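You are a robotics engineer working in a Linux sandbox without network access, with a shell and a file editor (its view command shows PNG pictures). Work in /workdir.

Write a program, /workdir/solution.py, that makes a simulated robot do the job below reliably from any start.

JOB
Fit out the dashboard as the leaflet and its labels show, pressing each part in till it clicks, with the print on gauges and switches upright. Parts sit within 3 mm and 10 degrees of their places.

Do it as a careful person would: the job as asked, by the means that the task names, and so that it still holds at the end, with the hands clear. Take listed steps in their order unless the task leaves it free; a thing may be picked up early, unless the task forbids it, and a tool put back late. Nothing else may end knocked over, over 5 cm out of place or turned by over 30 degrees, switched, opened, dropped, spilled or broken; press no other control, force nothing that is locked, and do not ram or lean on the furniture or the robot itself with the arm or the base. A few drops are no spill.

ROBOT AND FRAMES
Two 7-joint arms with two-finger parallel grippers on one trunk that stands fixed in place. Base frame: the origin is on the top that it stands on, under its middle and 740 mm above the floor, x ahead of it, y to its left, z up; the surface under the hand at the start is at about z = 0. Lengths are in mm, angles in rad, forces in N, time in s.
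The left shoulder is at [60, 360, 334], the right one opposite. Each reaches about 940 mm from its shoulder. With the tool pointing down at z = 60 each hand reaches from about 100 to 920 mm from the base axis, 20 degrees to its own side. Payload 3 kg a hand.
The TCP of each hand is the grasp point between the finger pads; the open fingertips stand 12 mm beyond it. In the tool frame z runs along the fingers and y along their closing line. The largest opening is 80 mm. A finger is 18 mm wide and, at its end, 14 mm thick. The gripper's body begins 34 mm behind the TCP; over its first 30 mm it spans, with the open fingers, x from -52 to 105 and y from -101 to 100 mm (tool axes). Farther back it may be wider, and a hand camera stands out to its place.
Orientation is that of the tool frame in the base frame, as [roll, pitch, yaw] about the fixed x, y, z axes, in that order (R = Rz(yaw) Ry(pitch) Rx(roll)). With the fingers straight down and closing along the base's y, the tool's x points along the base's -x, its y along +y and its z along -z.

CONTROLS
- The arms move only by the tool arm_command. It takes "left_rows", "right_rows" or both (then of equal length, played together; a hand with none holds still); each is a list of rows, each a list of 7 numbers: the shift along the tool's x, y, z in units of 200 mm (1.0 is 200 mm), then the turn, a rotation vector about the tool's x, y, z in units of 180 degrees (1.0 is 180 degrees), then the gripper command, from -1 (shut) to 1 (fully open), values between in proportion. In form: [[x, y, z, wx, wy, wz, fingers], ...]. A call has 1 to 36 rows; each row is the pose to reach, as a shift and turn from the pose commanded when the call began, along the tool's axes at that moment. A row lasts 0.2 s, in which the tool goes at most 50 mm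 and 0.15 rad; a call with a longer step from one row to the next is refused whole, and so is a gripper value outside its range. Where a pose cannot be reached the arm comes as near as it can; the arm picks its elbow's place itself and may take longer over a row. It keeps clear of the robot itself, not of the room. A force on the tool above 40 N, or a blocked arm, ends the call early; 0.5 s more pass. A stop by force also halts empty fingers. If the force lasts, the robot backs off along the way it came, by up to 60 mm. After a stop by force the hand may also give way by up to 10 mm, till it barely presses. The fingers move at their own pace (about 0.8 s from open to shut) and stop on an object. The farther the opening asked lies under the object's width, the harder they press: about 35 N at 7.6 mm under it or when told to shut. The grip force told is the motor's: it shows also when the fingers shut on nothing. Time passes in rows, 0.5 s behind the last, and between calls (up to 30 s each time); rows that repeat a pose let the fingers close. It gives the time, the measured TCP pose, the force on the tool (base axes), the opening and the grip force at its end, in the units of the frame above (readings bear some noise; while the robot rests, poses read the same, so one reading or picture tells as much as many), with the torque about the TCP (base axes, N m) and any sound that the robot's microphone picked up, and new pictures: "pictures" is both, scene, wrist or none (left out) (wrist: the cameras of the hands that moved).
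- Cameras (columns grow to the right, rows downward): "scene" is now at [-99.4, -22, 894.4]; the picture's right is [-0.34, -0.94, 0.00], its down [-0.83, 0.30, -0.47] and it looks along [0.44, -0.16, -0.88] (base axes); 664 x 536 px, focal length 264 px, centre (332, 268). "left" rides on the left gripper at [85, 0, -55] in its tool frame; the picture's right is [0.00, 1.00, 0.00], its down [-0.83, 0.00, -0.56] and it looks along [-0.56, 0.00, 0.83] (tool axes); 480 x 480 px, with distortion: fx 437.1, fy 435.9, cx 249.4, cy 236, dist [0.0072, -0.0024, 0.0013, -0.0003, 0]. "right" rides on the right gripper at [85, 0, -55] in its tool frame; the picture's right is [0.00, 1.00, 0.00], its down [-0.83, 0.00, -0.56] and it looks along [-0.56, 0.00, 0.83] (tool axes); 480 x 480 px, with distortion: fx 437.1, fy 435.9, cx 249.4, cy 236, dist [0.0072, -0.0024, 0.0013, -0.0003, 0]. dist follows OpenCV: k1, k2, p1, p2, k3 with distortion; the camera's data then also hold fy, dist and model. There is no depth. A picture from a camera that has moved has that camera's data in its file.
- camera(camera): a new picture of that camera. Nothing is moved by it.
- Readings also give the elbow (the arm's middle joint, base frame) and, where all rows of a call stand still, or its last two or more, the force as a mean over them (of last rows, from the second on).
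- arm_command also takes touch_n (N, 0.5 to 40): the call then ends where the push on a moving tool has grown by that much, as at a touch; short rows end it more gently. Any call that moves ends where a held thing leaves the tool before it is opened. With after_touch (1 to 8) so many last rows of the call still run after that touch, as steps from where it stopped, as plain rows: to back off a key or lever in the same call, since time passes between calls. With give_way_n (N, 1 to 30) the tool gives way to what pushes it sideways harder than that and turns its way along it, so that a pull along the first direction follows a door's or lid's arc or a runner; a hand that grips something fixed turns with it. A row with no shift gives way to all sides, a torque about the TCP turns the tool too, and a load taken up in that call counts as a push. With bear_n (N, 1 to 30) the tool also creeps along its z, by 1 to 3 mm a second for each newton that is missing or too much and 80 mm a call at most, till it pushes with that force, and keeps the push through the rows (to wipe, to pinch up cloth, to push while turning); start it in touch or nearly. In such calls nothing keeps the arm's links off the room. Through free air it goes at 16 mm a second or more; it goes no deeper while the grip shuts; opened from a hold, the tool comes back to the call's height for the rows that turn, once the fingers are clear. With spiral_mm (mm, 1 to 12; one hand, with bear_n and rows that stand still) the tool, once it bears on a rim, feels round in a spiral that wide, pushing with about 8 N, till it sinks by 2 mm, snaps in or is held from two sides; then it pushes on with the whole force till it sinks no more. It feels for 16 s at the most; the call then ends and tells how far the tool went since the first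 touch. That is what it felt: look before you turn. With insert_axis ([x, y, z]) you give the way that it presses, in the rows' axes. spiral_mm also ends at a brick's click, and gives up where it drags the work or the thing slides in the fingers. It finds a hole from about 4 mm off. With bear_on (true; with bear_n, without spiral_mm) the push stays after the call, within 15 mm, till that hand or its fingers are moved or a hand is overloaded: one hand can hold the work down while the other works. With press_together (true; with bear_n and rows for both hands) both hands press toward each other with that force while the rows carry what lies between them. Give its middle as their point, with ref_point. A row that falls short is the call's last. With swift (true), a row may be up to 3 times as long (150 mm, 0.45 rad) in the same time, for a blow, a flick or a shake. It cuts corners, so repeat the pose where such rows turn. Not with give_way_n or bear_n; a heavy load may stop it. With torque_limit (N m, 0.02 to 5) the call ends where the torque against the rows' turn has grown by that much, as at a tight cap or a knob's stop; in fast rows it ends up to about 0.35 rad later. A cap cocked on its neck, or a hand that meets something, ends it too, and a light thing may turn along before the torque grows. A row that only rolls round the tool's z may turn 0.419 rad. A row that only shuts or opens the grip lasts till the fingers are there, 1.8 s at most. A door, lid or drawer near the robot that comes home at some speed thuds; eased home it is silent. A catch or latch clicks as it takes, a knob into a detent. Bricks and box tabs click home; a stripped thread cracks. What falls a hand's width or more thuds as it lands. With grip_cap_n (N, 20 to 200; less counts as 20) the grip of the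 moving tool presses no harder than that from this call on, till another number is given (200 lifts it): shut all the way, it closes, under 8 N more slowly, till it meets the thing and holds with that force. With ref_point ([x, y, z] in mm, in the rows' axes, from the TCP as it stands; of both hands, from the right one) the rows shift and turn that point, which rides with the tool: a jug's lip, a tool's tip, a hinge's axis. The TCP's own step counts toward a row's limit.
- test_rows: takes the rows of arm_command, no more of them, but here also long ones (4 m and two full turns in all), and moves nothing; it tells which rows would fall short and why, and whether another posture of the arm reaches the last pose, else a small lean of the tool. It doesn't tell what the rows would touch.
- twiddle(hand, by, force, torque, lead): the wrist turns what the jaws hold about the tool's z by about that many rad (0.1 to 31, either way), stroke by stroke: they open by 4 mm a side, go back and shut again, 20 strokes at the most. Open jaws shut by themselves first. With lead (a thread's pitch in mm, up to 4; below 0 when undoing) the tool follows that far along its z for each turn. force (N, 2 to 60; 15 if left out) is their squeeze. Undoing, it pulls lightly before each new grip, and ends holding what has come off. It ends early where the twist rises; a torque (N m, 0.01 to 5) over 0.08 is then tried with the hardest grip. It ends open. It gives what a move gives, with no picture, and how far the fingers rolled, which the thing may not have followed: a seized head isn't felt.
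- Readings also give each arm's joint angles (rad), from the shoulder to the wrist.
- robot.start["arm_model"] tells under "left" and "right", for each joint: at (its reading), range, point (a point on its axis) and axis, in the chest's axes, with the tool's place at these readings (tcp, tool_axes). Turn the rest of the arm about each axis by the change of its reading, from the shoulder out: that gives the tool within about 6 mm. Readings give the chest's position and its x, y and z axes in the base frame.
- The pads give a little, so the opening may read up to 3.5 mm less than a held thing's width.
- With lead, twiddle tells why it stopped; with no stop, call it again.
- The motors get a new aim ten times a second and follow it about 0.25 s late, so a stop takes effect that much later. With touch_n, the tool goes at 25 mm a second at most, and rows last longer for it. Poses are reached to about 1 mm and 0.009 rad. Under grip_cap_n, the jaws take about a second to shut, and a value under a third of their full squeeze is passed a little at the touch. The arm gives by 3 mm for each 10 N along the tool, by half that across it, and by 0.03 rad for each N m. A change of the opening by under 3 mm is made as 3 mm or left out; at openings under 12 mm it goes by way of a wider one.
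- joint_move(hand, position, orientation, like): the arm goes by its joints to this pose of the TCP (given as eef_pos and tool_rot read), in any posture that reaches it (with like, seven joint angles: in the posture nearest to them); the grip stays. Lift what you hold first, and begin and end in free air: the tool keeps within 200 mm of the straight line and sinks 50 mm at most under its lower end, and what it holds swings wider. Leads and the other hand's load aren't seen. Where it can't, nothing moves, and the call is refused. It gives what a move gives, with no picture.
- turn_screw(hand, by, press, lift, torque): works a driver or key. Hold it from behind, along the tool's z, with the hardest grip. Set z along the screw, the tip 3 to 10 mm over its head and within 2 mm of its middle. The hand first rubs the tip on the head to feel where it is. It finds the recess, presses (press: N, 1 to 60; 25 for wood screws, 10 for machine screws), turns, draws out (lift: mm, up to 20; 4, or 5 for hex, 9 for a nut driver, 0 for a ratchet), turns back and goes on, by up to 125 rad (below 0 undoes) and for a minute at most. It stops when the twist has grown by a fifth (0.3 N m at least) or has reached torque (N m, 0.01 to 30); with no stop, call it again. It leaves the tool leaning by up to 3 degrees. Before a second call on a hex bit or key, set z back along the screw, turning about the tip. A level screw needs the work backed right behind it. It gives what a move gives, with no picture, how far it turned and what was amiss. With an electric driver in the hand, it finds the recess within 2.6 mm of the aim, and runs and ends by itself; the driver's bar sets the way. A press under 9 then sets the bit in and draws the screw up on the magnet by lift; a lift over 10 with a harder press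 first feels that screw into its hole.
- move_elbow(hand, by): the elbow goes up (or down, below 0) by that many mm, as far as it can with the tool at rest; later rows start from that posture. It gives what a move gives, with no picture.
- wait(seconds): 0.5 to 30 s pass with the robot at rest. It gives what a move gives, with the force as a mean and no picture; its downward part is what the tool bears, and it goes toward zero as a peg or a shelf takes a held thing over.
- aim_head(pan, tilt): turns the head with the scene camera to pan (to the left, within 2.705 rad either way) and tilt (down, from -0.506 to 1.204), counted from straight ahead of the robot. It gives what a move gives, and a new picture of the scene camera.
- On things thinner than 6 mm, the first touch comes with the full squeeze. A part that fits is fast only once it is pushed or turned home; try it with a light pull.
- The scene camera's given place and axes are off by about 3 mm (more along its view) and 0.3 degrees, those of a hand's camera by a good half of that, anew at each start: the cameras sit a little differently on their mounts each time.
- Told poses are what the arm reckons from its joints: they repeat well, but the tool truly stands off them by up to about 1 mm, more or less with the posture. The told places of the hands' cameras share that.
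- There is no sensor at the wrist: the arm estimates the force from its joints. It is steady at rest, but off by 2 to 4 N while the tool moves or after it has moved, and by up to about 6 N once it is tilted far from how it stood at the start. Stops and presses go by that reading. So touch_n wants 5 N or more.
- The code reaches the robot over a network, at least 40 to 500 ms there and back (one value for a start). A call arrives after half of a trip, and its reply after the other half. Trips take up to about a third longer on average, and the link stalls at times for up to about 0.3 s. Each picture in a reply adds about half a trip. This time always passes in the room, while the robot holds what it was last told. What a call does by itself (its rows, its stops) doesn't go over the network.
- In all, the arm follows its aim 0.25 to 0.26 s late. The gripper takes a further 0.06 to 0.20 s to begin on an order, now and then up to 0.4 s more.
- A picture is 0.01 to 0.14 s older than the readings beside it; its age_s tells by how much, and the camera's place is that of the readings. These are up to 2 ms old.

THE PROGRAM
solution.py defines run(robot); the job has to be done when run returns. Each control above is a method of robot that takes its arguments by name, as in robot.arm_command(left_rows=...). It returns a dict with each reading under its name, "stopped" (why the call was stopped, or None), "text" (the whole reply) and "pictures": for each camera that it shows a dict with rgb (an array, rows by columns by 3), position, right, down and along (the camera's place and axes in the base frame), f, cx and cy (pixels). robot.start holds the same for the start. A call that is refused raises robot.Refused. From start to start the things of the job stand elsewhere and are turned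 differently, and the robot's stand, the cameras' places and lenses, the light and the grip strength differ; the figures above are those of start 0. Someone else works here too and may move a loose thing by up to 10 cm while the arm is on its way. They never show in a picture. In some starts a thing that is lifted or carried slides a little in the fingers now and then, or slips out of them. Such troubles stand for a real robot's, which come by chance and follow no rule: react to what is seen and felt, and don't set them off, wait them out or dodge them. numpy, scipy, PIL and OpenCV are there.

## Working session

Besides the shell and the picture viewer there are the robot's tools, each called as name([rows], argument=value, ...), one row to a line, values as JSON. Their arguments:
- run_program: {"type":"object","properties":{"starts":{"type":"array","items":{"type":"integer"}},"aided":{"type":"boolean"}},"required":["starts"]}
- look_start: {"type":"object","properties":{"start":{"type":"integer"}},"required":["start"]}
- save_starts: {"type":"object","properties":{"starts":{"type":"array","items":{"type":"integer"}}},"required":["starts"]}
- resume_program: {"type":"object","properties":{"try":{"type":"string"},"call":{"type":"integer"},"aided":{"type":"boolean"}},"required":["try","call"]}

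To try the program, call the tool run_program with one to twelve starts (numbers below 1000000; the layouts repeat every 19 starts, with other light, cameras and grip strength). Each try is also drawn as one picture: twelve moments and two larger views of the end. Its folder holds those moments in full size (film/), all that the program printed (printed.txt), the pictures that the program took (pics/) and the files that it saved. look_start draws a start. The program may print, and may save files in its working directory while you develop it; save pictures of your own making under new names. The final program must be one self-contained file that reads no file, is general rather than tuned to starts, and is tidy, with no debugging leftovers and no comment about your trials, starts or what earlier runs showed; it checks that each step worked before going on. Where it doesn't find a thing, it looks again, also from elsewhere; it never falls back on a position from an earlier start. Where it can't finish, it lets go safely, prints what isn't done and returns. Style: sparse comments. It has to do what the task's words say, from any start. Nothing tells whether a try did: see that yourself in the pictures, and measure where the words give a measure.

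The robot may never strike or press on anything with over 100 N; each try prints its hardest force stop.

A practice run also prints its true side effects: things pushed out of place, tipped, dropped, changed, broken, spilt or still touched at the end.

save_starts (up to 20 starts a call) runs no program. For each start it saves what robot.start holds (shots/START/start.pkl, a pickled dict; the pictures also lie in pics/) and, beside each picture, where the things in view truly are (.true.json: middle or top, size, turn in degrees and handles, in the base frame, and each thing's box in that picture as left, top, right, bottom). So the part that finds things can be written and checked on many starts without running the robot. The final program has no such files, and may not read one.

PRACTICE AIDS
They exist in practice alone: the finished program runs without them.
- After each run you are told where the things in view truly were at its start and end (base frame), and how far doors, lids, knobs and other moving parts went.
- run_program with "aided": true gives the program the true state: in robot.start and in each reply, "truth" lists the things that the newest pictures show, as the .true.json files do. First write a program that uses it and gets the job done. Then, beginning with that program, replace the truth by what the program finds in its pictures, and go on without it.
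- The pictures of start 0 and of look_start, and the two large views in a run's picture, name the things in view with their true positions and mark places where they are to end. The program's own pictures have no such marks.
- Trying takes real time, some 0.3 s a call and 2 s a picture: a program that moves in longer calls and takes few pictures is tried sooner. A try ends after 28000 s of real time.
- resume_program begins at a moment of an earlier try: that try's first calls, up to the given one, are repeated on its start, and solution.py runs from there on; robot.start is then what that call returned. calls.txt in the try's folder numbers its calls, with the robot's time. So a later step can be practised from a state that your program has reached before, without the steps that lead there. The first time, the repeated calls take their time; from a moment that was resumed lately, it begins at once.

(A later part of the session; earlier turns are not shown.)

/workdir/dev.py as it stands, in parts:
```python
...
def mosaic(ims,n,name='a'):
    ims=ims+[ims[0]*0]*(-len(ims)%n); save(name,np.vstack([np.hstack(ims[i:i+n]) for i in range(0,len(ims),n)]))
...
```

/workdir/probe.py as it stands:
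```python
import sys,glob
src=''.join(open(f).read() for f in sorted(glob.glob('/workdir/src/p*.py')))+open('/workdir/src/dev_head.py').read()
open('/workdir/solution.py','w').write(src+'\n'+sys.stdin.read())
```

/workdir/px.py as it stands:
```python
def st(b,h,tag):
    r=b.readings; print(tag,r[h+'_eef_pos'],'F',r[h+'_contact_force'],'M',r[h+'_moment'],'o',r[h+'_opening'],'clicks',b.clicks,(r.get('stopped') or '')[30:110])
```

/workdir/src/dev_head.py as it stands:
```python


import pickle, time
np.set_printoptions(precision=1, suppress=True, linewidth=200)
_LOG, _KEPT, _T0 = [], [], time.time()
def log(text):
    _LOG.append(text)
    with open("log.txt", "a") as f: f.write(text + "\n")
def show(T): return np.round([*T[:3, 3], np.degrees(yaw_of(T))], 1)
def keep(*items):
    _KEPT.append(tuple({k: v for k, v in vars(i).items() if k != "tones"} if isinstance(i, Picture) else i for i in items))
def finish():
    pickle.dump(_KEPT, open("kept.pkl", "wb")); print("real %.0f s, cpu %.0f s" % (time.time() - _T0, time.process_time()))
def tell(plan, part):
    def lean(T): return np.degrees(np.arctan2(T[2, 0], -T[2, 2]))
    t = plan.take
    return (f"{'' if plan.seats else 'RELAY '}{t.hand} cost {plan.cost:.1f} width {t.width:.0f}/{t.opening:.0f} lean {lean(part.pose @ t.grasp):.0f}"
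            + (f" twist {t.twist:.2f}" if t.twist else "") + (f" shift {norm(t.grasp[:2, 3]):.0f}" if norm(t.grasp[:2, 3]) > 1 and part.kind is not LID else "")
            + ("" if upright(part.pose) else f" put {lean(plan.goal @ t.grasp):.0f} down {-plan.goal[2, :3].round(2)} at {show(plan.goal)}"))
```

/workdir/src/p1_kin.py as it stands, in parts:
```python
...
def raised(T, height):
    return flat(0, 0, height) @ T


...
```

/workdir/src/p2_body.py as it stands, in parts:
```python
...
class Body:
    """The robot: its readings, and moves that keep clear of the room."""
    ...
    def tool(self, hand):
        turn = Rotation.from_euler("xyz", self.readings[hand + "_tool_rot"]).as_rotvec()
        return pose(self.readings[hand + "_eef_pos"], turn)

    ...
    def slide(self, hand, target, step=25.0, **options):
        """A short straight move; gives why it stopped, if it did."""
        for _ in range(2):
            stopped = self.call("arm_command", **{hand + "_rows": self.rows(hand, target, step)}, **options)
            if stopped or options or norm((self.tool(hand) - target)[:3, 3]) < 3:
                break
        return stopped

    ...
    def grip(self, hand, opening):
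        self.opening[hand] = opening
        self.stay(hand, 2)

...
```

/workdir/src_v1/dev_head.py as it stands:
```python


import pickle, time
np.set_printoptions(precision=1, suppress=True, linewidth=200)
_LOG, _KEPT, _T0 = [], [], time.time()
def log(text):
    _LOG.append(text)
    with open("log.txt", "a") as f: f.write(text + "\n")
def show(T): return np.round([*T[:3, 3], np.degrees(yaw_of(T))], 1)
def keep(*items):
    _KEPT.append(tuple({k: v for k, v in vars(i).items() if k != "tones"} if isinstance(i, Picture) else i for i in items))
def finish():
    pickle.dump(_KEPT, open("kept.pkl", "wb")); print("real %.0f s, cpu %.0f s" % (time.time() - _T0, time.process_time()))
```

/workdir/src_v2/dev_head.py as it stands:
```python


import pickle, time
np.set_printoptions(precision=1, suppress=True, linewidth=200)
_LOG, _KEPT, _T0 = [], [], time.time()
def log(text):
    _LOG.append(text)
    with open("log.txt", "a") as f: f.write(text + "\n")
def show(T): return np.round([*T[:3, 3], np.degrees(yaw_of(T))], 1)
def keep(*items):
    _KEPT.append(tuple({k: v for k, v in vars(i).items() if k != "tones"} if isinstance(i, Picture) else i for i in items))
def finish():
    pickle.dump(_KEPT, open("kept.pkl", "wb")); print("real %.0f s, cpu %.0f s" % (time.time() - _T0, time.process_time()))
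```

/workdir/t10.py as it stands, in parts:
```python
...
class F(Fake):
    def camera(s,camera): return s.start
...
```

run_program(starts=[47,50,51,53,55,56])

```text
start 47: the program ran to its end; ended at 787 s after 430 calls; force stops 3, the hardest at 40 N; side effects: none; picture: runs/025_start47/film.png
truly, at the start (base frame, mm): fuel gauge middle [115.0, 10.0, 20.0], turned -37.0 degrees; volt gauge middle [349.0, -86.0, 20.0], turned -45.0 degrees; trim gauge middle [304.0, 61.0, 20.0], turned -21.0 degrees; rocker switch middle [279.0, -133.0, 18.0], turned -81.0 degrees; rocker switch middle [196.0, -204.0, 18.0], turned -79.0 degrees; rocker switch middle [218.0, -88.0, 18.0], turned -45.0 degrees; rocker switch middle [165.0, -127.0, 18.0], turned -45.0 degrees; rocker switch middle [255.0, -10.0, 18.0], turned -32.0 degrees; rocker switch middle [102.0, -247.0, 18.0], turned -68.0 degrees; fuse cover middle [684.0, -578.0, 13.0], turned -74.0 degrees; power outlet middle [617.0, -428.0, 22.0], turned -62.0 degrees; outlet cap middle [763.0, -465.0, 9.0], turned -22.0 degrees; stop button middle [761.0, -374.0, 22.0], turned -44.0 degrees; panel leaflet middle [619.0, -68.0, 133.0], turned -28.0 degrees; fuse stand middle [532.0, -632.0, 8.0], turned -24.0 degrees
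truly, at the end (base frame, mm): fuel gauge middle [425.0, -183.0, 36.0], turned -42.0 degrees; volt gauge middle [477.0, -235.0, 36.0], turned -45.0 degrees; trim gauge middle [528.0, -286.0, 36.0], turned -46.0 degrees; rocker switch middle [359.0, -221.0, 42.0], turned -45.0 degrees; blade fuse middle [310.0, -271.0, 58.0], turned -45.0 degrees; rocker switch middle [386.0, -249.0, 42.0], turned -45.0 degrees; rocker switch middle [414.0, -276.0, 42.0], turned -45.0 degrees; blade fuse middle [365.0, -327.0, 58.0], turned -45.0 degrees; rocker switch middle [441.0, -304.0, 42.0], turned -45.0 degrees; rocker switch middle [469.0, -332.0, 42.0], turned -45.0 degrees; blade fuse middle [419.0, -380.0, 58.0], turned -45.0 degrees; rocker switch middle [496.0, -359.0, 42.0], turned -45.0 degrees; blade fuse middle [446.0, -408.0, 58.0], turned -45.0 degrees; fuse cover middle [378.0, -340.0, 59.0], turned -45.0 degrees; power outlet middle [578.0, -334.0, 33.0], turned -62.0 degrees; outlet cap middle [578.0, -334.0, 57.0], turned -21.0 degrees
real 747 s, cpu 78 s
Not done: nothing

start 50: the program ran to its end; ended at 805 s after 475 calls; force stops 0; side effects: none; picture: runs/025_start50/film.png
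truly, at the start (base frame, mm): fuel gauge middle [818.0, 421.0, 20.0], turned -124.0 degrees; volt gauge middle [612.0, 226.0, 20.0], turned -115.0 degrees; trim gauge middle [638.0, 346.0, 20.0], turned -165.0 degrees; rocker switch middle [564.0, 391.0, 18.0], turned -142.0 degrees; rocker switch middle [374.0, 474.0, 18.0], turned -130.0 degrees; rocker switch middle [495.0, 462.0, 18.0], turned -139.0 degrees; rocker switch middle [428.0, 548.0, 18.0], turned -126.0 degrees; rocker switch middle [575.0, 518.0, 18.0], turned -150.0 degrees; rocker switch middle [683.0, 534.0, 18.0], turned -134.0 degrees; fuse cover middle [192.0, 28.0, 13.0], turned -133.0 degrees; power outlet middle [327.0, 19.0, 22.0], turned -168.0 degrees; outlet cap middle [254.0, -44.0, 9.0], turned -117.0 degrees; stop button middle [268.0, -120.0, 22.0], turned -167.0 degrees; panel leaflet middle [557.0, -62.0, 133.0], turned -138.0 degrees
truly, at the end (base frame, mm): fuel gauge middle [524.0, 282.0, 36.0], turned -132.0 degrees; volt gauge middle [472.0, 231.0, 36.0], turned -134.0 degrees; trim gauge middle [421.0, 179.0, 36.0], turned -133.0 degrees; rocker switch middle [486.0, 349.0, 42.0], turned -135.0 degrees; rocker switch middle [458.0, 321.0, 42.0], turned -135.0 degrees; rocker switch middle [431.0, 293.0, 42.0], turned -135.0 degrees; rocker switch middle [403.0, 266.0, 42.0], turned -135.0 degrees; rocker switch middle [375.0, 238.0, 42.0], turned -135.0 degrees; blade fuse middle [131.0, 179.0, 18.0], turned 101.0 degrees; rocker switch middle [348.0, 211.0, 42.0], turned -135.0 degrees; fuse cover middle [367.0, 329.0, 59.0], turned -135.0 degrees; power outlet middle [373.0, 129.0, 33.0], turned -175.0 degrees; outlet cap middle [373.0, 129.0, 57.0], turned -117.0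 degrees; stop button middle [315.0, 178.0, 42.0], turned -166.0 degrees; panel leaflet middle [557.0, -62.0, 133.0], turned -138.0 degrees; fuse stand middle [124.0, 159.0, 8.0], turned -116.0 degrees
real 759 s, cpu 77 s
Not done: 20 A fuse

start 51: the program ran to its end; ended at 720 s after 414 calls; force stops 0; side effects: none; picture: runs/025_start51/film.png
truly, at the start (base frame, mm): fuel gauge middle [146.0, 43.0, 20.0], turned -30.0 degrees; volt gauge middle [360.0, -63.0, 20.0], turned -71.0 degrees; trim gauge middle [325.0, 44.0, 20.0], turned -67.0 degrees; rocker switch middle [294.0, -123.0, 18.0], turned -31.0 degrees; rocker switch middle [179.0, -213.0, 18.0], turned -65.0 degrees; rocker switch middle [253.0, -181.0, 18.0], turned -70.0 degrees; rocker switch middle [126.0, -256.0, 18.0], turned -59.0 degrees; rocker switch middle [222.0, -5.0, 18.0], turned -10.0 degrees; rocker switch middle [152.0, -123.0, 18.0], turned -25.0 degrees; fuse cover middle [676.0, -511.0, 13.0], turned -40.0 degrees; power outlet middle [721.0, -339.0, 22.0], turned -31.0 degrees; outlet cap middle [763.0, -510.0, 9.0], turned -58.0 degrees; stop button middle [812.0, -481.0, 22.0], turned -62.0 degrees; panel leaflet middle [691.0, -91.0, 133.0], turned -40.0 degrees; fuse stand middle [485.0, -600.0, 8.0], turned -18.0 degrees
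truly, at the end (base frame, mm): fuel gauge middle [425.0, -183.0, 36.0], turned -44.0 degrees; volt gauge middle [477.0, -235.0, 36.0], turned -45.0 degrees; trim gauge middle [528.0, -286.0, 36.0], turned -45.0 degrees; rocker switch middle [359.0, -221.0, 42.0], turned -45.0 degrees; blade fuse middle [309.0, -271.0, 58.0], turned -45.0 degrees; rocker switch middle [386.0, -249.0, 42.0], turned -45.0 degrees; rocker switch middle [414.0, -276.0, 42.0], turned -45.0 degrees; rocker switch middle [441.0, -304.0, 42.0], turned -45.0 degrees; rocker switch middle [469.0, -332.0, 42.0], turned -45.0 degrees; rocker switch middle [496.0, -359.0, 42.0], turned -45.0 degrees; fuse cover middle [378.0, -340.0, 59.0], turned -45.0 degrees; power outlet middle [578.0, -334.0, 33.0], turned -31.0 degrees; outlet cap middle [578.0, -334.0, 57.0], turned -58.0 degrees; stop button middle [529.0, -392.0, 42.0], turned -62.0 degrees; panel leaflet middle [691.0, -91.0, 133.0], turned -40.0 degrees; fuse stand middle [485.0, -599.0, 8.0], turned -18.0 degrees
real 719 s, cpu 82 s
Not done: nothing

start 53: the program ran to its end; ended at 730 s after 418 calls; force stops 2, the hardest at 40 N; side effects: none; picture: runs/025_start53/film.png
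truly, at the start (base frame, mm): fuel gauge middle [158.0, 44.0, 20.0], turned -55.0 degrees; volt gauge middle [339.0, -52.0, 20.0], turned -56.0 degrees; trim gauge middle [305.0, 63.0, 20.0], turned -48.0 degrees; rocker switch middle [302.0, -161.0, 18.0], turned -43.0 degrees; blade fuse middle [575.0, -575.0, 19.0], turned -72.0 degrees; rocker switch middle [193.0, -291.0, 18.0], turned -22.0 degrees; blade fuse middle [609.0, -678.0, 19.0], turned -72.0 degrees; rocker switch middle [247.0, -79.0, 18.0], turned -33.0 degrees; blade fuse middle [552.0, -507.0, 19.0], turned -72.0 degrees; rocker switch middle [197.0, -204.0, 18.0], turned -65.0 degrees; blade fuse middle [597.0, -644.0, 19.0], turned -72.0 degrees; rocker switch middle [228.0, -10.0, 18.0], turned -81.0 degrees; blade fuse middle [564.0, -541.0, 19.0], turned -72.0 degrees; rocker switch middle [111.0, -223.0, 18.0], turned -56.0 degrees; blade fuse middle [586.0, -609.0, 19.0], turned -72.0 degrees; fuse cover middle [661.0, -498.0, 13.0], turned -51.0 degrees
truly, at the end (base frame, mm): fuel gauge middle [425.0, -183.0, 36.0], turned -46.0 degrees; volt gauge middle [477.0, -235.0, 36.0], turned -44.0 degrees; trim gauge middle [528.0, -286.0, 36.0], turned -45.0 degrees; rocker switch middle [359.0, -221.0, 42.0], turned -45.0 degrees; rocker switch middle [386.0, -249.0, 42.0], turned -45.0 degrees; rocker switch middle [414.0, -276.0, 42.0], turned -45.0 degrees; rocker switch middle [441.0, -304.0, 42.0], turned -45.0 degrees; rocker switch middle [469.0, -332.0, 42.0], turned -45.0 degrees; rocker switch middle [496.0, -359.0, 42.0], turned -45.0 degrees; fuse cover middle [378.0, -340.0, 59.0], turned -45.0 degrees; power outlet middle [578.0, -334.0, 33.0], turned -25.0 degrees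; outlet cap middle [578.0, -334.0, 57.0], turned -61.0 degrees; stop button middle [529.0, -392.0, 42.0], turned -15.0 degrees; panel leaflet middle [635.0, -75.0, 133.0], turned -55.0 degrees; fuse stand middle [580.0, -592.0, 8.0], turned -72.0 degrees
real 693 s, cpu 61 s
Not done: nothing

start 55: the program ran to its end; ended at 670 s after 396 calls; force stops 0; side effects: none; picture: runs/025_start55/film.png
truly, at the start (base frame, mm): fuel gauge middle [109.0, -19.0, 20.0], turned -63.0 degrees; volt gauge middle [382.0, -55.0, 20.0], turned -44.0 degrees; trim gauge middle [360.0, 44.0, 20.0], turned -75.0 degrees; rocker switch middle [342.0, -120.0, 18.0], turned -28.0 degrees; blade fuse middle [452.0, -589.0, 19.0], turned -39.0 degrees; rocker switch middle [222.0, -216.0, 18.0], turned -71.0 degrees; blade fuse middle [536.0, -657.0, 19.0], turned -39.0 degrees; rocker switch middle [295.0, -169.0, 18.0], turned -76.0 degrees; blade fuse middle [396.0, -544.0, 19.0], turned -39.0 degrees; rocker switch middle [196.0, -164.0, 18.0], turned -34.0 degrees; blade fuse middle [508.0, -634.0, 19.0], turned -39.0 degrees; rocker switch middle [228.0, 7.0, 18.0], turned -14.0 degrees; blade fuse middle [424.0, -567.0, 19.0], turned -39.0 degrees; rocker switch middle [59.0, -163.0, 18.0], turned -25.0 degrees; blade fuse middle [480.0, -612.0, 19.0], turned -39.0 degrees; fuse cover middle [622.0, -582.0, 13.0], turned -72.0 degrees
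truly, at the end (base frame, mm): fuel gauge middle [425.0, -183.0, 36.0], turned -42.0 degrees; volt gauge middle [477.0, -235.0, 36.0], turned -44.0 degrees; trim gauge middle [528.0, -286.0, 36.0], turned -45.0 degrees; rocker switch middle [359.0, -221.0, 42.0], turned -45.0 degrees; rocker switch middle [386.0, -249.0, 42.0], turned -45.0 degrees; rocker switch middle [414.0, -276.0, 42.0], turned -45.0 degrees; rocker switch middle [441.0, -304.0, 42.0], turned -46.0 degrees; rocker switch middle [469.0, -332.0, 42.0], turned -45.0 degrees; rocker switch middle [496.0, -359.0, 42.0], turned -45.0 degrees; fuse cover middle [378.0, -340.0, 59.0], turned -45.0 degrees; power outlet middle [578.0, -334.0, 33.0], turned -12.0 degrees; outlet cap middle [578.0, -334.0, 57.0], turned -20.0 degrees; stop button middle [529.0, -392.0, 42.0], turned -20.0 degrees; panel leaflet middle [680.0, -77.0, 133.0], turned -46.0 degrees; fuse stand middle [466.0, -601.0, 8.0], turned -39.0 degrees
real 614 s, cpu 58 s
Not done: nothing

start 56: the program ran to its end; ended at 677 s after 393 calls; force stops 1, the hardest at 40 N; side effects: none; picture: runs/025_start56/film.png
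truly, at the start (base frame, mm): fuel gauge middle [184.0, 60.0, 20.0], turned -28.0 degrees; volt gauge middle [357.0, -59.0, 20.0], turned -63.0 degrees; trim gauge middle [302.0, 62.0, 20.0], turned -40.0 degrees; rocker switch middle [294.0, -163.0, 18.0], turned -44.0 degrees; blade fuse middle [613.0, -586.0, 19.0], turned -74.0 degrees; rocker switch middle [201.0, -321.0, 18.0], turned -38.0 degrees; blade fuse middle [642.0, -690.0, 19.0], turned -74.0 degrees; rocker switch middle [200.0, -231.0, 18.0], turned -34.0 degrees; rocker switch middle [151.0, -143.0, 18.0], turned -42.0 degrees; blade fuse middle [632.0, -655.0, 19.0], turned -74.0 degrees; rocker switch middle [267.0, -12.0, 18.0], turned -65.0 degrees; blade fuse middle [603.0, -551.0, 19.0], turned -74.0 degrees; rocker switch middle [229.0, -140.0, 18.0], turned -65.0 degrees; blade fuse middle [623.0, -621.0, 19.0], turned -74.0 degrees; fuse cover middle [671.0, -492.0, 13.0], turned -49.0 degrees; power outlet middle [708.0, -303.0, 22.0], turned -45.0 degrees
truly, at the end (base frame, mm): fuel gauge middle [425.0, -183.0, 36.0], turned -42.0 degrees; volt gauge middle [477.0, -235.0, 36.0], turned -45.0 degrees; trim gauge middle [528.0, -286.0, 36.0], turned -45.0 degrees; rocker switch middle [359.0, -221.0, 42.0], turned -45.0 degrees; blade fuse middle [310.0, -271.0, 58.0], turned -45.0 degrees; rocker switch middle [386.0, -249.0, 42.0], turned -45.0 degrees; blade fuse middle [337.0, -298.0, 58.0], turned -45.0 degrees; rocker switch middle [414.0, -276.0, 42.0], turned -45.0 degrees; rocker switch middle [441.0, -304.0, 42.0], turned -45.0 degrees; blade fuse middle [392.0, -354.0, 58.0], turned -45.0 degrees; rocker switch middle [469.0, -332.0, 42.0], turned -45.0 degrees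; blade fuse middle [419.0, -381.0, 58.0], turned -45.0 degrees; rocker switch middle [496.0, -359.0, 42.0], turned -45.0 degrees; blade fuse middle [447.0, -409.0, 58.0], turned -45.0 degrees; fuse cover middle [378.0, -340.0, 59.0], turned -45.0 degrees; power outlet middle [578.0, -334.0, 33.0], turned -45.0 degrees
real 610 s, cpu 53 s
Not done: nothing
```

```bash
cd /workdir && cat > anom.sh <<'E'
for d in runs/$1_start*; do echo "== $d $(tail -1 $d/printed.txt)"; grep -E "TROUBLE|SLIP|SLID|LOST|pop|RELAY|twist|GIVE|shut on|refused|view:" $d/log.txt | cut -c1-${2:-150} | uniq | head -${3:-12}; done
E
bash anom.sh 025; grep -n -A12 "^20 A" runs/025_start50/log.txt | cut -c1-170 | head -30;  grep -A7 "^10 A" runs/025_start50/log.txt | cut -c1-170 | head -12; grep -A14 "^PUMP" runs/025_start47/log.txt | cut -c1-170 | head -24
```

```text
== runs/025_start47 Not done: nothing
    ! arm_command heard: pop
PUMP switch: t 354 call 201 RELAY left cost 26.3 width 42/63 lean -33 twist -0.42 shift 6
PUMP switch: t 369 call 205 RELAY left cost 30.4 width 42/63 lean -33 twist -0.42 shift 14
  hand 0.45 [ 1.3 -0.4  0.9] [ 0.1  0.4 -0.1] slid 0.73 [-1.1 -0.4  2.5] [ 0.3  8.3 -0.1] width 40.9 SLID
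  hand 0.63 [1.  0.2 0.2] [-0.   0.2  0. ] slid 0.78 [ 2.4  0.1 -0.3] [ 0.1 -1.9  0.1] width 4.6 SLID
  hand 0.54 [-0.4  0.4 -0.5] [-0.2 -0.1 -0. ] slid 0.70 [ 1.   0.3 -1.8] [-1.  -2.1 -0.2] width 4.3 SLID
== runs/025_start50 Not done: 20 A fuse
10 A fuse: t 382 call 224 right cost 16.3 width 5/26 lean 36 twist 0.22 shift 6
  hand 0.67 [-0.  -0.4 -0.6] [0.1 0.4 0.1] slid 0.89 [ 2.  -0.8 -2.7] [-0.7  1.5  0.7] width 4.5 SLID
TROUBLE the fingers missed the 20 A fuse (call 278)
TROUBLE the fingers missed the 20 A fuse (call 286)
TROUBLE the fingers missed the 20 A fuse (call 294)
TROUBLE the fingers missed the 20 A fuse (call 304)
TROUBLE the fingers missed the 20 A fuse (call 312)
TROUBLE the fingers missed the 20 A fuse (call 320)
20 A fuse: t 547 call 320 right cost 8.0 width 5/26 lean -12 twist 0.11
TROUBLE the fingers missed the 20 A fuse (call 329)
20 A fuse: t 569 call 332 right cost 7.6 width 5/26 lean 12 twist 0.11
TROUBLE the fingers missed the 20 A fuse (call 340)
== runs/025_start51 Not done: nothing
HORN switch: t 243 call 146 RELAY left cost 22.6 width 22/33 lean -33 twist 0.42 shift 6
HORN switch: t 251 call 149 RELAY left cost 16.9 width 22/43 lean -33 twist 0.42
TROUBLE the left arm does not reach the HORN switch (call 152)
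HORN switch: t 256 call 152 RELAY left cost 17.0 width 22/38 lean -24 shift 14
TROUBLE the left arm does not reach the HORN switch (call 157)
HORN switch: t 265 call 157 RELAY left cost 19.7 width 22/38 lean -33 shift 14
TROUBLE the fuses cannot be told apart (call 238)
== runs/025_start53 Not done: nothing
SLIP VOLTS gauge at [339.2 -52.   77.5 -55.2] call 39
TROUBLE the right arm does not reach the ANCHOR switch (call 117)
== runs/025_start55 Not done: nothing
  hand 0.29 [-0.4  0.5 -0.8] [ 0.1 -0.  -0.1] slid 0.47 [-0.4  1.6 -1.2] [ 1.6  0.  -1.2] width 43.7 SLID
== runs/025_start56 Not done: nothing
  hand 0.54 [0.9 0.  0.3] [-0.1  0.2 -0. ] slid 0.69 [ 2.1  0.1 -0.3] [-0.2 -0.7 -0.1] width 4.3 SLID
105:20 A fuse: t 466 call 269 right cost 4.8 width 5/21 lean 24
106-  see fuse stand merit 1.40 at [ 123.5  159.3    1.1 -115.7] moved 0.4
107-  grip 0.0 of 5.0 off [ 0.3  0.1 -0.2] 
108-TROUBLE the fingers missed the 20 A fuse (call 278)
109:20 A fuse: t 480 call 278 right cost 5.0 width 5/21 lean -24
110-  see fuse stand merit 1.38 at [ 122.6  157.6    0.2 -115.9] moved 2.0
111-  grip 0.0 of 5.0 off [-0.1 -0.2  0.3] 
112-TROUBLE the fingers missed the 20 A fuse (call 286)
113:20 A fuse: t 495 call 286 right cost 7.0 width 5/21 lean -24 shift 6
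114-  see fuse stand merit 1.39 at [ 122.8  157.5   -0.1 -115.9] moved 0.3
115-  grip 0.0 of 5.0 off [-0.7 -0.3  1.1] 
116-TROUBLE the fingers missed the 20 A fuse (call 294)
117:20 A fuse: t 505 call 294 right cost 7.5 width 5/21 lean -12 shift 6
118-  see fuse stand merit 1.41 at [ 122.6  157.4    0.2 -115.8] moved 0.2
119-  grip 0.0 of 5.0 off [-0.  -0.2 -0.4] 
120-TROUBLE the fingers missed the 20 A fuse (call 304)
121:20 A fuse: t 521 call 304 right cost 7.6 width 5/21 lean 24 shift 6
122-  see fuse stand merit 1.41 at [ 123.9  159.3    1.1 -115.8] moved 2.3
123-  grip 0.0 of 5.0 off [ 0. -0.  0.] 
124-TROUBLE the fingers missed the 20 A fuse (call 312)
125:20 A fuse: t 535 call 312 right cost 7.7 width 5/21 lean 36
126-  see fuse stand merit 1.41 at [ 123.7  159.3    1.2 -115.8] moved 0.1
127-  grip 0.0 of 5.0 off [-0.1 -0.6 -0.1] 
128-TROUBLE the fingers missed the 20 A fuse (call 320)
129:20 A fuse: t 547 call 320 right cost 8.0 width 5/26 lean -12 twist 0.11
130-  see fuse stand merit 1.38 at [ 123.3  157.4    0.1 -115.9] moved 1.9
131-  grip 0.0 of 5.0 off [-0.  -0.6 -0.1] 
132-TROUBLE the fingers missed the 20 A fuse (call 329)
133:20 A fuse: t 563 call 329 right cost 8.1 width 5/21 lean 12 shift 6
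134-  see fuse stand merit 1.43 at [ 123.6  159.6    0.7 -115.9] moved 2.1
10 A fuse: t 382 call 224 right cost 16.3 width 5/26 lean 36 twist 0.22 shift 6
  see fuse stand merit 1.33 at [ 117.2  156.5    0.9 -120.1] moved 0.7
  grip 4.5 of 5.0 off [0.5 0.3 0.3] 
  hand 0.67 [-0.  -0.4 -0.6] [0.1 0.4 0.1] slid 0.89 [ 2.  -0.8 -2.7] [-0.7  1.5  0.7] width 4.5 SLID
  hole 0.86 [0.5 0.9 0.7] aim [-0.1  0.6  3.2] in -0.5 of 3.3 clicks 0
  spiral 2.6 off [ 0.  -0.7] clicks 0
  press 10 A fuse 20 {}: top [ 0.   0.9 -0.5] clicks True
15 A fuse: t 434 call 251 right cost 3.5 width 5/21 lean -0
PUMP switch: t 354 call 201 RELAY left cost 26.3 width 42/63 lean -33 twist -0.42 shift 6
  see PUMP switch merit 1.26 at [ 102.4 -248.    -1.3  -68. ] moved 0.9
PUMP switch: t 369 call 205 RELAY left cost 30.4 width 42/63 lean -33 twist -0.42 shift 14
  see PUMP switch merit 1.25 at [ 102.4 -248.3   -1.5  -68.3] moved 0.3
  grip 45.9 of 42.0 off [0.1 0.3 0. ] 
  hand 0.45 [ 1.3 -0.4  0.9] [ 0.1  0.4 -0.1] slid 0.73 [-1.1 -0.4  2.5] [ 0.3  8.3 -0.1] width 40.9 SLID
    drift left [0.05, 0.36, 0.04, -0.04, 0.2, -0.31, 0.07]
    guess PUMP switch like 0.91 found 0.98 at [ 280.8 -160.     0.9  -44.8] down [-0. -0. -1.]
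    guess PUMP switch like 0.91 found 0.98 at [ 280.8 -160.     0.9  -44.8] down [-0. -0. -1.]
    guess PUMP switch like 0.90 found 0.97 at [ 280.8 -160.     0.9  -44.8] down [-0. -0. -1.]
  see PUMP switch merit 1.43 at [ 280.8 -160.     0.9  -44.8] 
PUMP switch: t 415 call 226 right cost 3.2 width 22/38 lean 12
  see PUMP switch merit 1.33 at [ 281.1 -159.7    0.3  -44.9] moved 0.4
    ! arm_command stopped in row 1 (right hand): the force on the tool passed its limit at 40 N (the readings are from after the stop); the commanded pose is now the meas
  grip 21.4 of 22.3 off [-0.6  0.5 -0.5] stopped in row 1 (right hand): the force on the tool passed 
  hand 0.76 [-0.8  0.5  0.4] [ 0.   0.3 -0. ] slid 0.77 [-1.1  0.5  0.7] [0.  0.2 0. ] width 21.4
  hole 0.86 [0.4 0.6 0. ] aim [-0.3 -0.5  2.9] in 18.4 of 19.0 clicks 0
  press PUMP switch 20 {}: top [ 0.3 -0.4 -0.8] clicks True
  see fuse stand merit 1.43 at [ 531.8 -633.3    1.   -24.1] moved 1.6
  stand ['red', 'yellow', 'tan', 'green', 'blue', 'purple']
5 A fuse: t 460 call 250 right cost 5.5 width 5/21 lean 24
  see fuse stand merit 1.43 at [ 531.7 -632.4    1.3  -24.1] moved 0.9
  grip 4.6 of 5.0 off [ 0.2 -0.1 -0.5] 
  hand 0.63 [1.  0.2 0.2] [-0.   0.2  0. ] slid 0.78 [ 2.4  0.1 -0.3] [ 0.1 -1.9  0.1] width 4.6 SLID
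```

```bash
cd /workdir && ls runs/025_start50/pics | grep -v json | sed -n 18,40p | tr '\n' ' '; sed -n 76,104p runs/025_start50/log.txt | grep -E "fuse: |grip" | cut -c1-100; grep -B9 -A8 "pop" runs/025_start47/log.txt | cut -c1-150
```

```text
119_left.png 129_left.png 139_left.png 149_left.png 161_left.png 171_left.png 182_left.png 191_left.png 201_left.png 211_left.png 221_right.png 225_right.png 234_right.png 244_right.png 254_right.png 264_right.png 274_right.png 293_right.png 303_right.png 313_right.png 321_right.png 330_right.png 340_right.png 5 A fuse: t 310 call 188 right cost 5.8 width 5/21 lean 24
  grip 4.5 of 5.0 off [-0.6 -0.  -0.2] 
3 A fuse: t 346 call 206 right cost 7.7 width 5/21 lean -24
  grip 4.5 of 5.0 off [-0.1  1.   0.6] 
10 A fuse: t 382 call 224 right cost 16.3 width 5/26 lean 36 twist 0.22 shift 6
  grip 4.5 of 5.0 off [0.5 0.3 0.3] 
15 A fuse: t 434 call 251 right cost 3.5 width 5/21 lean -0
  grip 3.9 of 5.0 off [-0.1  1.1 -0.1] 
    ! arm_command stopped in row 3 (right hand): the force on the tool passed its limit at 40 N (the readings are from after the stop); the commanded 
  press FUEL gauge 20 {}: top [-0.2  0.3  0.9] clicks True
VOLTS gauge: t 67 call 30 right cost 3.4 width 58/74 lean -0
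  see VOLTS gauge merit 1.34 at [348.7 -85.8  -0.8 -45.1] moved 1.1
  grip 57.4 of 58.0 off [ 0.7  1.  -0.2] 
    drift right [-0.13, -0.24, 0.21, 0.04, 0.34, 0.17, -0.25]
  hand 0.85 [-0.3  0.  -0.6] [0.  0.2 0. ] slid 0.85 [-0.2  0.  -0.7] [0.  0.3 0. ] width 57.4
  needle 0.4
  hole 0.73 [-0.1  0.6  0.2] aim [ 0.3 -0.8  2.7] in 18.1 of 18.0 clicks 0
    ! arm_command heard: pop
  press VOLTS gauge 20 {}: top [0.2 0.5 1.8] clicks False
  press VOLTS gauge 30 {}: top [-0.2  0.5  0.8] clicks True
    ! arm_command stopped in row 2 (right hand): the force on the tool passed its limit at 40 N (the readings are from after the stop); the commanded 
  press VOLTS gauge 20 {}: top [0.1 0.2 1.9] clicks False
  press VOLTS gauge 30 {}: top [-0.2  0.2  0.9] clicks False
  press FUEL gauge 20 {}: top [-0.2 -0.3  0.8] clicks True
TRIM gauge: t 126 call 70 right cost 3.2 width 58/74 lean -0
  see TRIM gauge merit 1.42 at [304.5  61.4  -0.9 -20.7] moved 1.2
```

```bash
cd /workdir && python - <<'E'
from dev import *
d='/workdir/runs/025_start50/pics/'
L=open('/workdir/runs/025_start50/calls.txt').read().splitlines()
print([l for l in L if 'camera' in l][22:36])
ims=[cv2.imread(d+n+'_right.png')[:,:,::-1] for n in ('225','244','264','293')]
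mosaic(ims,4)
E
```

```text
['170 276.3 s camera', '179 289.2 s camera', '188 310.0 s camera', '191 317.9 s camera', '200 331.0 s camera', '209 352.2 s camera', '218 367.5 s camera', '227 389.3 s camera', '236 402.5 s camera', '254 438.4 s camera', '263 451.9 s camera', '272 471.0 s camera', '280 485.6 s camera', '288 496.3 s camera']
```

View /workdir/v/a.png

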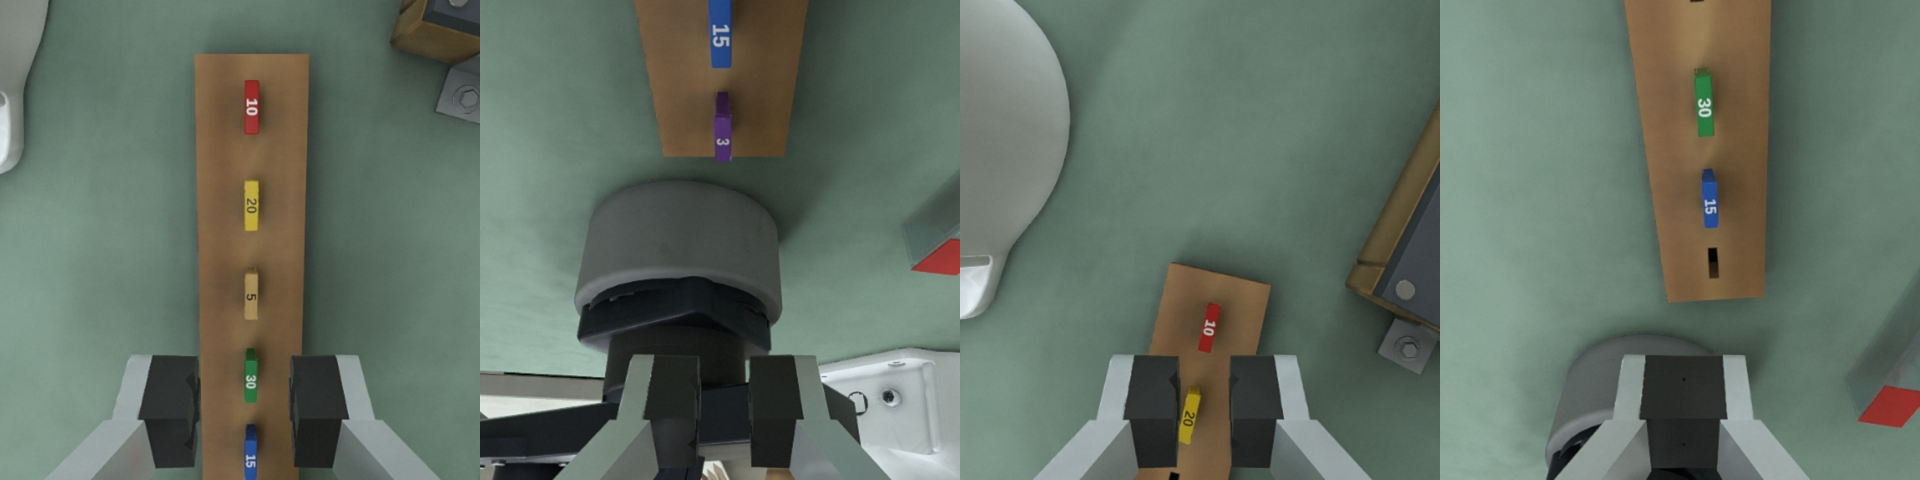

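```bash
cd /workdir && python - <<'E'
from dev import *
d='/workdir/runs/025_start50/pics/'
ims=[cv2.imread(d+n+'_right.png')[:,:,::-1] for n in ('274','313','321')]
mosaic(ims,3)
E
```

```text
(no output)
```

View /workdir/v/a.png

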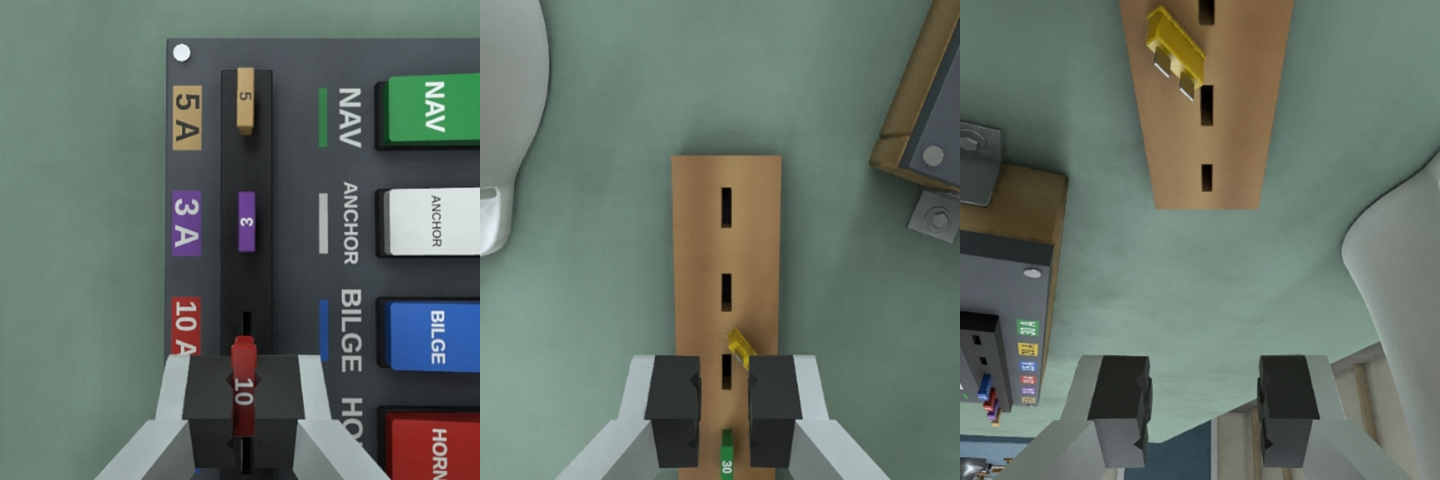

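```bash
cd /workdir && sed -n 227,236p runs/025_start50/calls.txt; (cat px.py; cat <<'E'
def run(robot):
    b=Body(robot); h='right'; st(b,h,'start')
    b.grip(h,0); st(b,h,'shut')
    b.grip(h,40); st(b,h,'open')
    b.slide(h,raised(b.tool(h),60),10); st(b,h,'up')
    robot.camera(camera='right')
E
) | python probe.py
```

```text
227 389.3 s camera
228 390.3 s test_rows
229 391.9 s arm_command
230 394.1 s arm_command
231 395.6 s arm_command
232 396.8 s arm_command
233 398.0 s arm_command
234 400.4 s joint_move
235 402.4 s joint_move
236 402.5 s camera
```

resume_program(try="025_start50", call=230)

```text
start 50: the program ran to its end; ended at 399 s after 4 calls; force stops 0; side effects: none; picture: runs/026_start50/film.png
truly, at the start (base frame, mm): fuel gauge middle [818.0, 421.0, 20.0], turned -124.0 degrees; volt gauge middle [612.0, 226.0, 20.0], turned -115.0 degrees; trim gauge middle [638.0, 346.0, 20.0], turned -165.0 degrees; rocker switch middle [564.0, 391.0, 18.0], turned -142.0 degrees; rocker switch middle [374.0, 474.0, 18.0], turned -130.0 degrees; rocker switch middle [495.0, 462.0, 18.0], turned -139.0 degrees; rocker switch middle [428.0, 548.0, 18.0], turned -126.0 degrees; rocker switch middle [575.0, 518.0, 18.0], turned -150.0 degrees; rocker switch middle [683.0, 534.0, 18.0], turned -134.0 degrees; fuse cover middle [192.0, 28.0, 13.0], turned -133.0 degrees; power outlet middle [327.0, 19.0, 22.0], turned -168.0 degrees; outlet cap middle [254.0, -44.0, 9.0], turned -117.0 degrees; stop button middle [268.0, -120.0, 22.0], turned -167.0 degrees; panel leaflet middle [557.0, -62.0, 133.0], turned -138.0 degrees
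truly, at the end (base frame, mm): fuel gauge middle [524.0, 282.0, 36.0], turned -132.0 degrees; volt gauge middle [472.0, 231.0, 36.0], turned -134.0 degrees; trim gauge middle [421.0, 179.0, 36.0], turned -133.0 degrees; rocker switch middle [486.0, 349.0, 42.0], turned -135.0 degrees; rocker switch middle [458.0, 321.0, 42.0], turned -135.0 degrees; rocker switch middle [431.0, 293.0, 42.0], turned -135.0 degrees; blade fuse middle [160.0, 234.0, 19.0], turned -112.0 degrees; rocker switch middle [403.0, 266.0, 42.0], turned -135.0 degrees; rocker switch middle [375.0, 238.0, 42.0], turned -135.0 degrees; blade fuse middle [144.0, 202.0, 19.0], turned -117.0 degrees; rocker switch middle [348.0, 211.0, 42.0], turned -135.0 degrees; fuse cover middle [192.0, 28.0, 13.0], turned -133.0 degrees; outlet cap middle [254.0, -44.0, 9.0], turned -117.0 degrees; stop button middle [268.0, -120.0, 22.0], turned -167.0 degrees; fuse stand middle [119.0, 154.0, 8.0], turned -117.0 degrees
start [158.8, 228.6, 31.3] F [-1.5, -0.7, 0.4] M [0.3, -0.05, 0.11] o 26.6 clicks 0 
shut [158.8, 228.5, 31.4] F [-1.3, -0.6, 0.0] M [0.25, -0.08, 0.09] o 4.5 clicks 0 
open [158.8, 228.5, 31.4] F [-1.2, -0.7, -0.3] M [0.26, -0.07, 0.16] o 40.6 clicks 0 
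up [158.6, 228.5, 91.6] F [-0.4, -1.8, -1.2] M [0.42, -0.1, 0.23] o 40.6 clicks 0
```

```bash
cd /workdir && (cat px.py; cat <<'E'
def run(robot):
    b=Body(robot); h='right'; st(b,h,'start')
    b.grip(h,0); st(b,h,'shut')
    b.slide(h,raised(b.tool(h),14),5); st(b,h,'up')
    robot.camera(camera='right')
    b.slide(h,raised(b.tool(h),64)); st(b,h,'up')
    robot.camera(camera='right')
E
) | python probe.py
```

```text
(no output)
```

resume_program(try="025_start50", call=230)

```text
start 50: the program ran to its end; ended at 399 s after 5 calls; force stops 0; side effects: dash fuse is still touched; picture: runs/027_start50/film.png
truly, at the start (base frame, mm): fuel gauge middle [818.0, 421.0, 20.0], turned -124.0 degrees; volt gauge middle [612.0, 226.0, 20.0], turned -115.0 degrees; trim gauge middle [638.0, 346.0, 20.0], turned -165.0 degrees; rocker switch middle [564.0, 391.0, 18.0], turned -142.0 degrees; rocker switch middle [374.0, 474.0, 18.0], turned -130.0 degrees; rocker switch middle [495.0, 462.0, 18.0], turned -139.0 degrees; rocker switch middle [428.0, 548.0, 18.0], turned -126.0 degrees; rocker switch middle [575.0, 518.0, 18.0], turned -150.0 degrees; rocker switch middle [683.0, 534.0, 18.0], turned -134.0 degrees; fuse cover middle [192.0, 28.0, 13.0], turned -133.0 degrees; power outlet middle [327.0, 19.0, 22.0], turned -168.0 degrees; outlet cap middle [254.0, -44.0, 9.0], turned -117.0 degrees; stop button middle [268.0, -120.0, 22.0], turned -167.0 degrees; panel leaflet middle [557.0, -62.0, 133.0], turned -138.0 degrees
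truly, at the end (base frame, mm): fuel gauge middle [524.0, 282.0, 36.0], turned -132.0 degrees; volt gauge middle [472.0, 231.0, 36.0], turned -134.0 degrees; trim gauge middle [421.0, 179.0, 36.0], turned -133.0 degrees; rocker switch middle [486.0, 349.0, 42.0], turned -135.0 degrees; rocker switch middle [458.0, 321.0, 42.0], turned -135.0 degrees; rocker switch middle [431.0, 293.0, 42.0], turned -135.0 degrees; blade fuse middle [160.0, 234.0, 100.0], turned -108.0 degrees; rocker switch middle [403.0, 266.0, 42.0], turned -135.0 degrees; rocker switch middle [375.0, 238.0, 42.0], turned -135.0 degrees; blade fuse middle [150.0, 194.0, 18.0], turned -123.0 degrees; fuse cover middle [192.0, 28.0, 13.0], turned -133.0 degrees; outlet cap middle [254.0, -44.0, 9.0], turned -117.0 degrees; stop button middle [268.0, -120.0, 22.0], turned -167.0 degrees; fuse stand middle [122.0, 158.0, 8.0], turned -116.0 degrees
start [158.8, 228.6, 31.3] F [-1.5, -0.7, 0.4] M [0.3, -0.05, 0.11] o 26.6 clicks 0 
shut [158.8, 228.5, 31.4] F [-1.3, -0.6, -0.1] M [0.27, -0.07, 0.09] o 4.5 clicks 0 
up [158.3, 228.4, 45.8] F [-0.2, -2.0, -3.7] M [0.52, -0.1, 0.06] o 4.5 clicks 0 
up [158.4, 228.4, 109.2] F [2.3, 0.3, -0.8] M [0.2, 0.04, 0.24] o 4.5 clicks 0
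```

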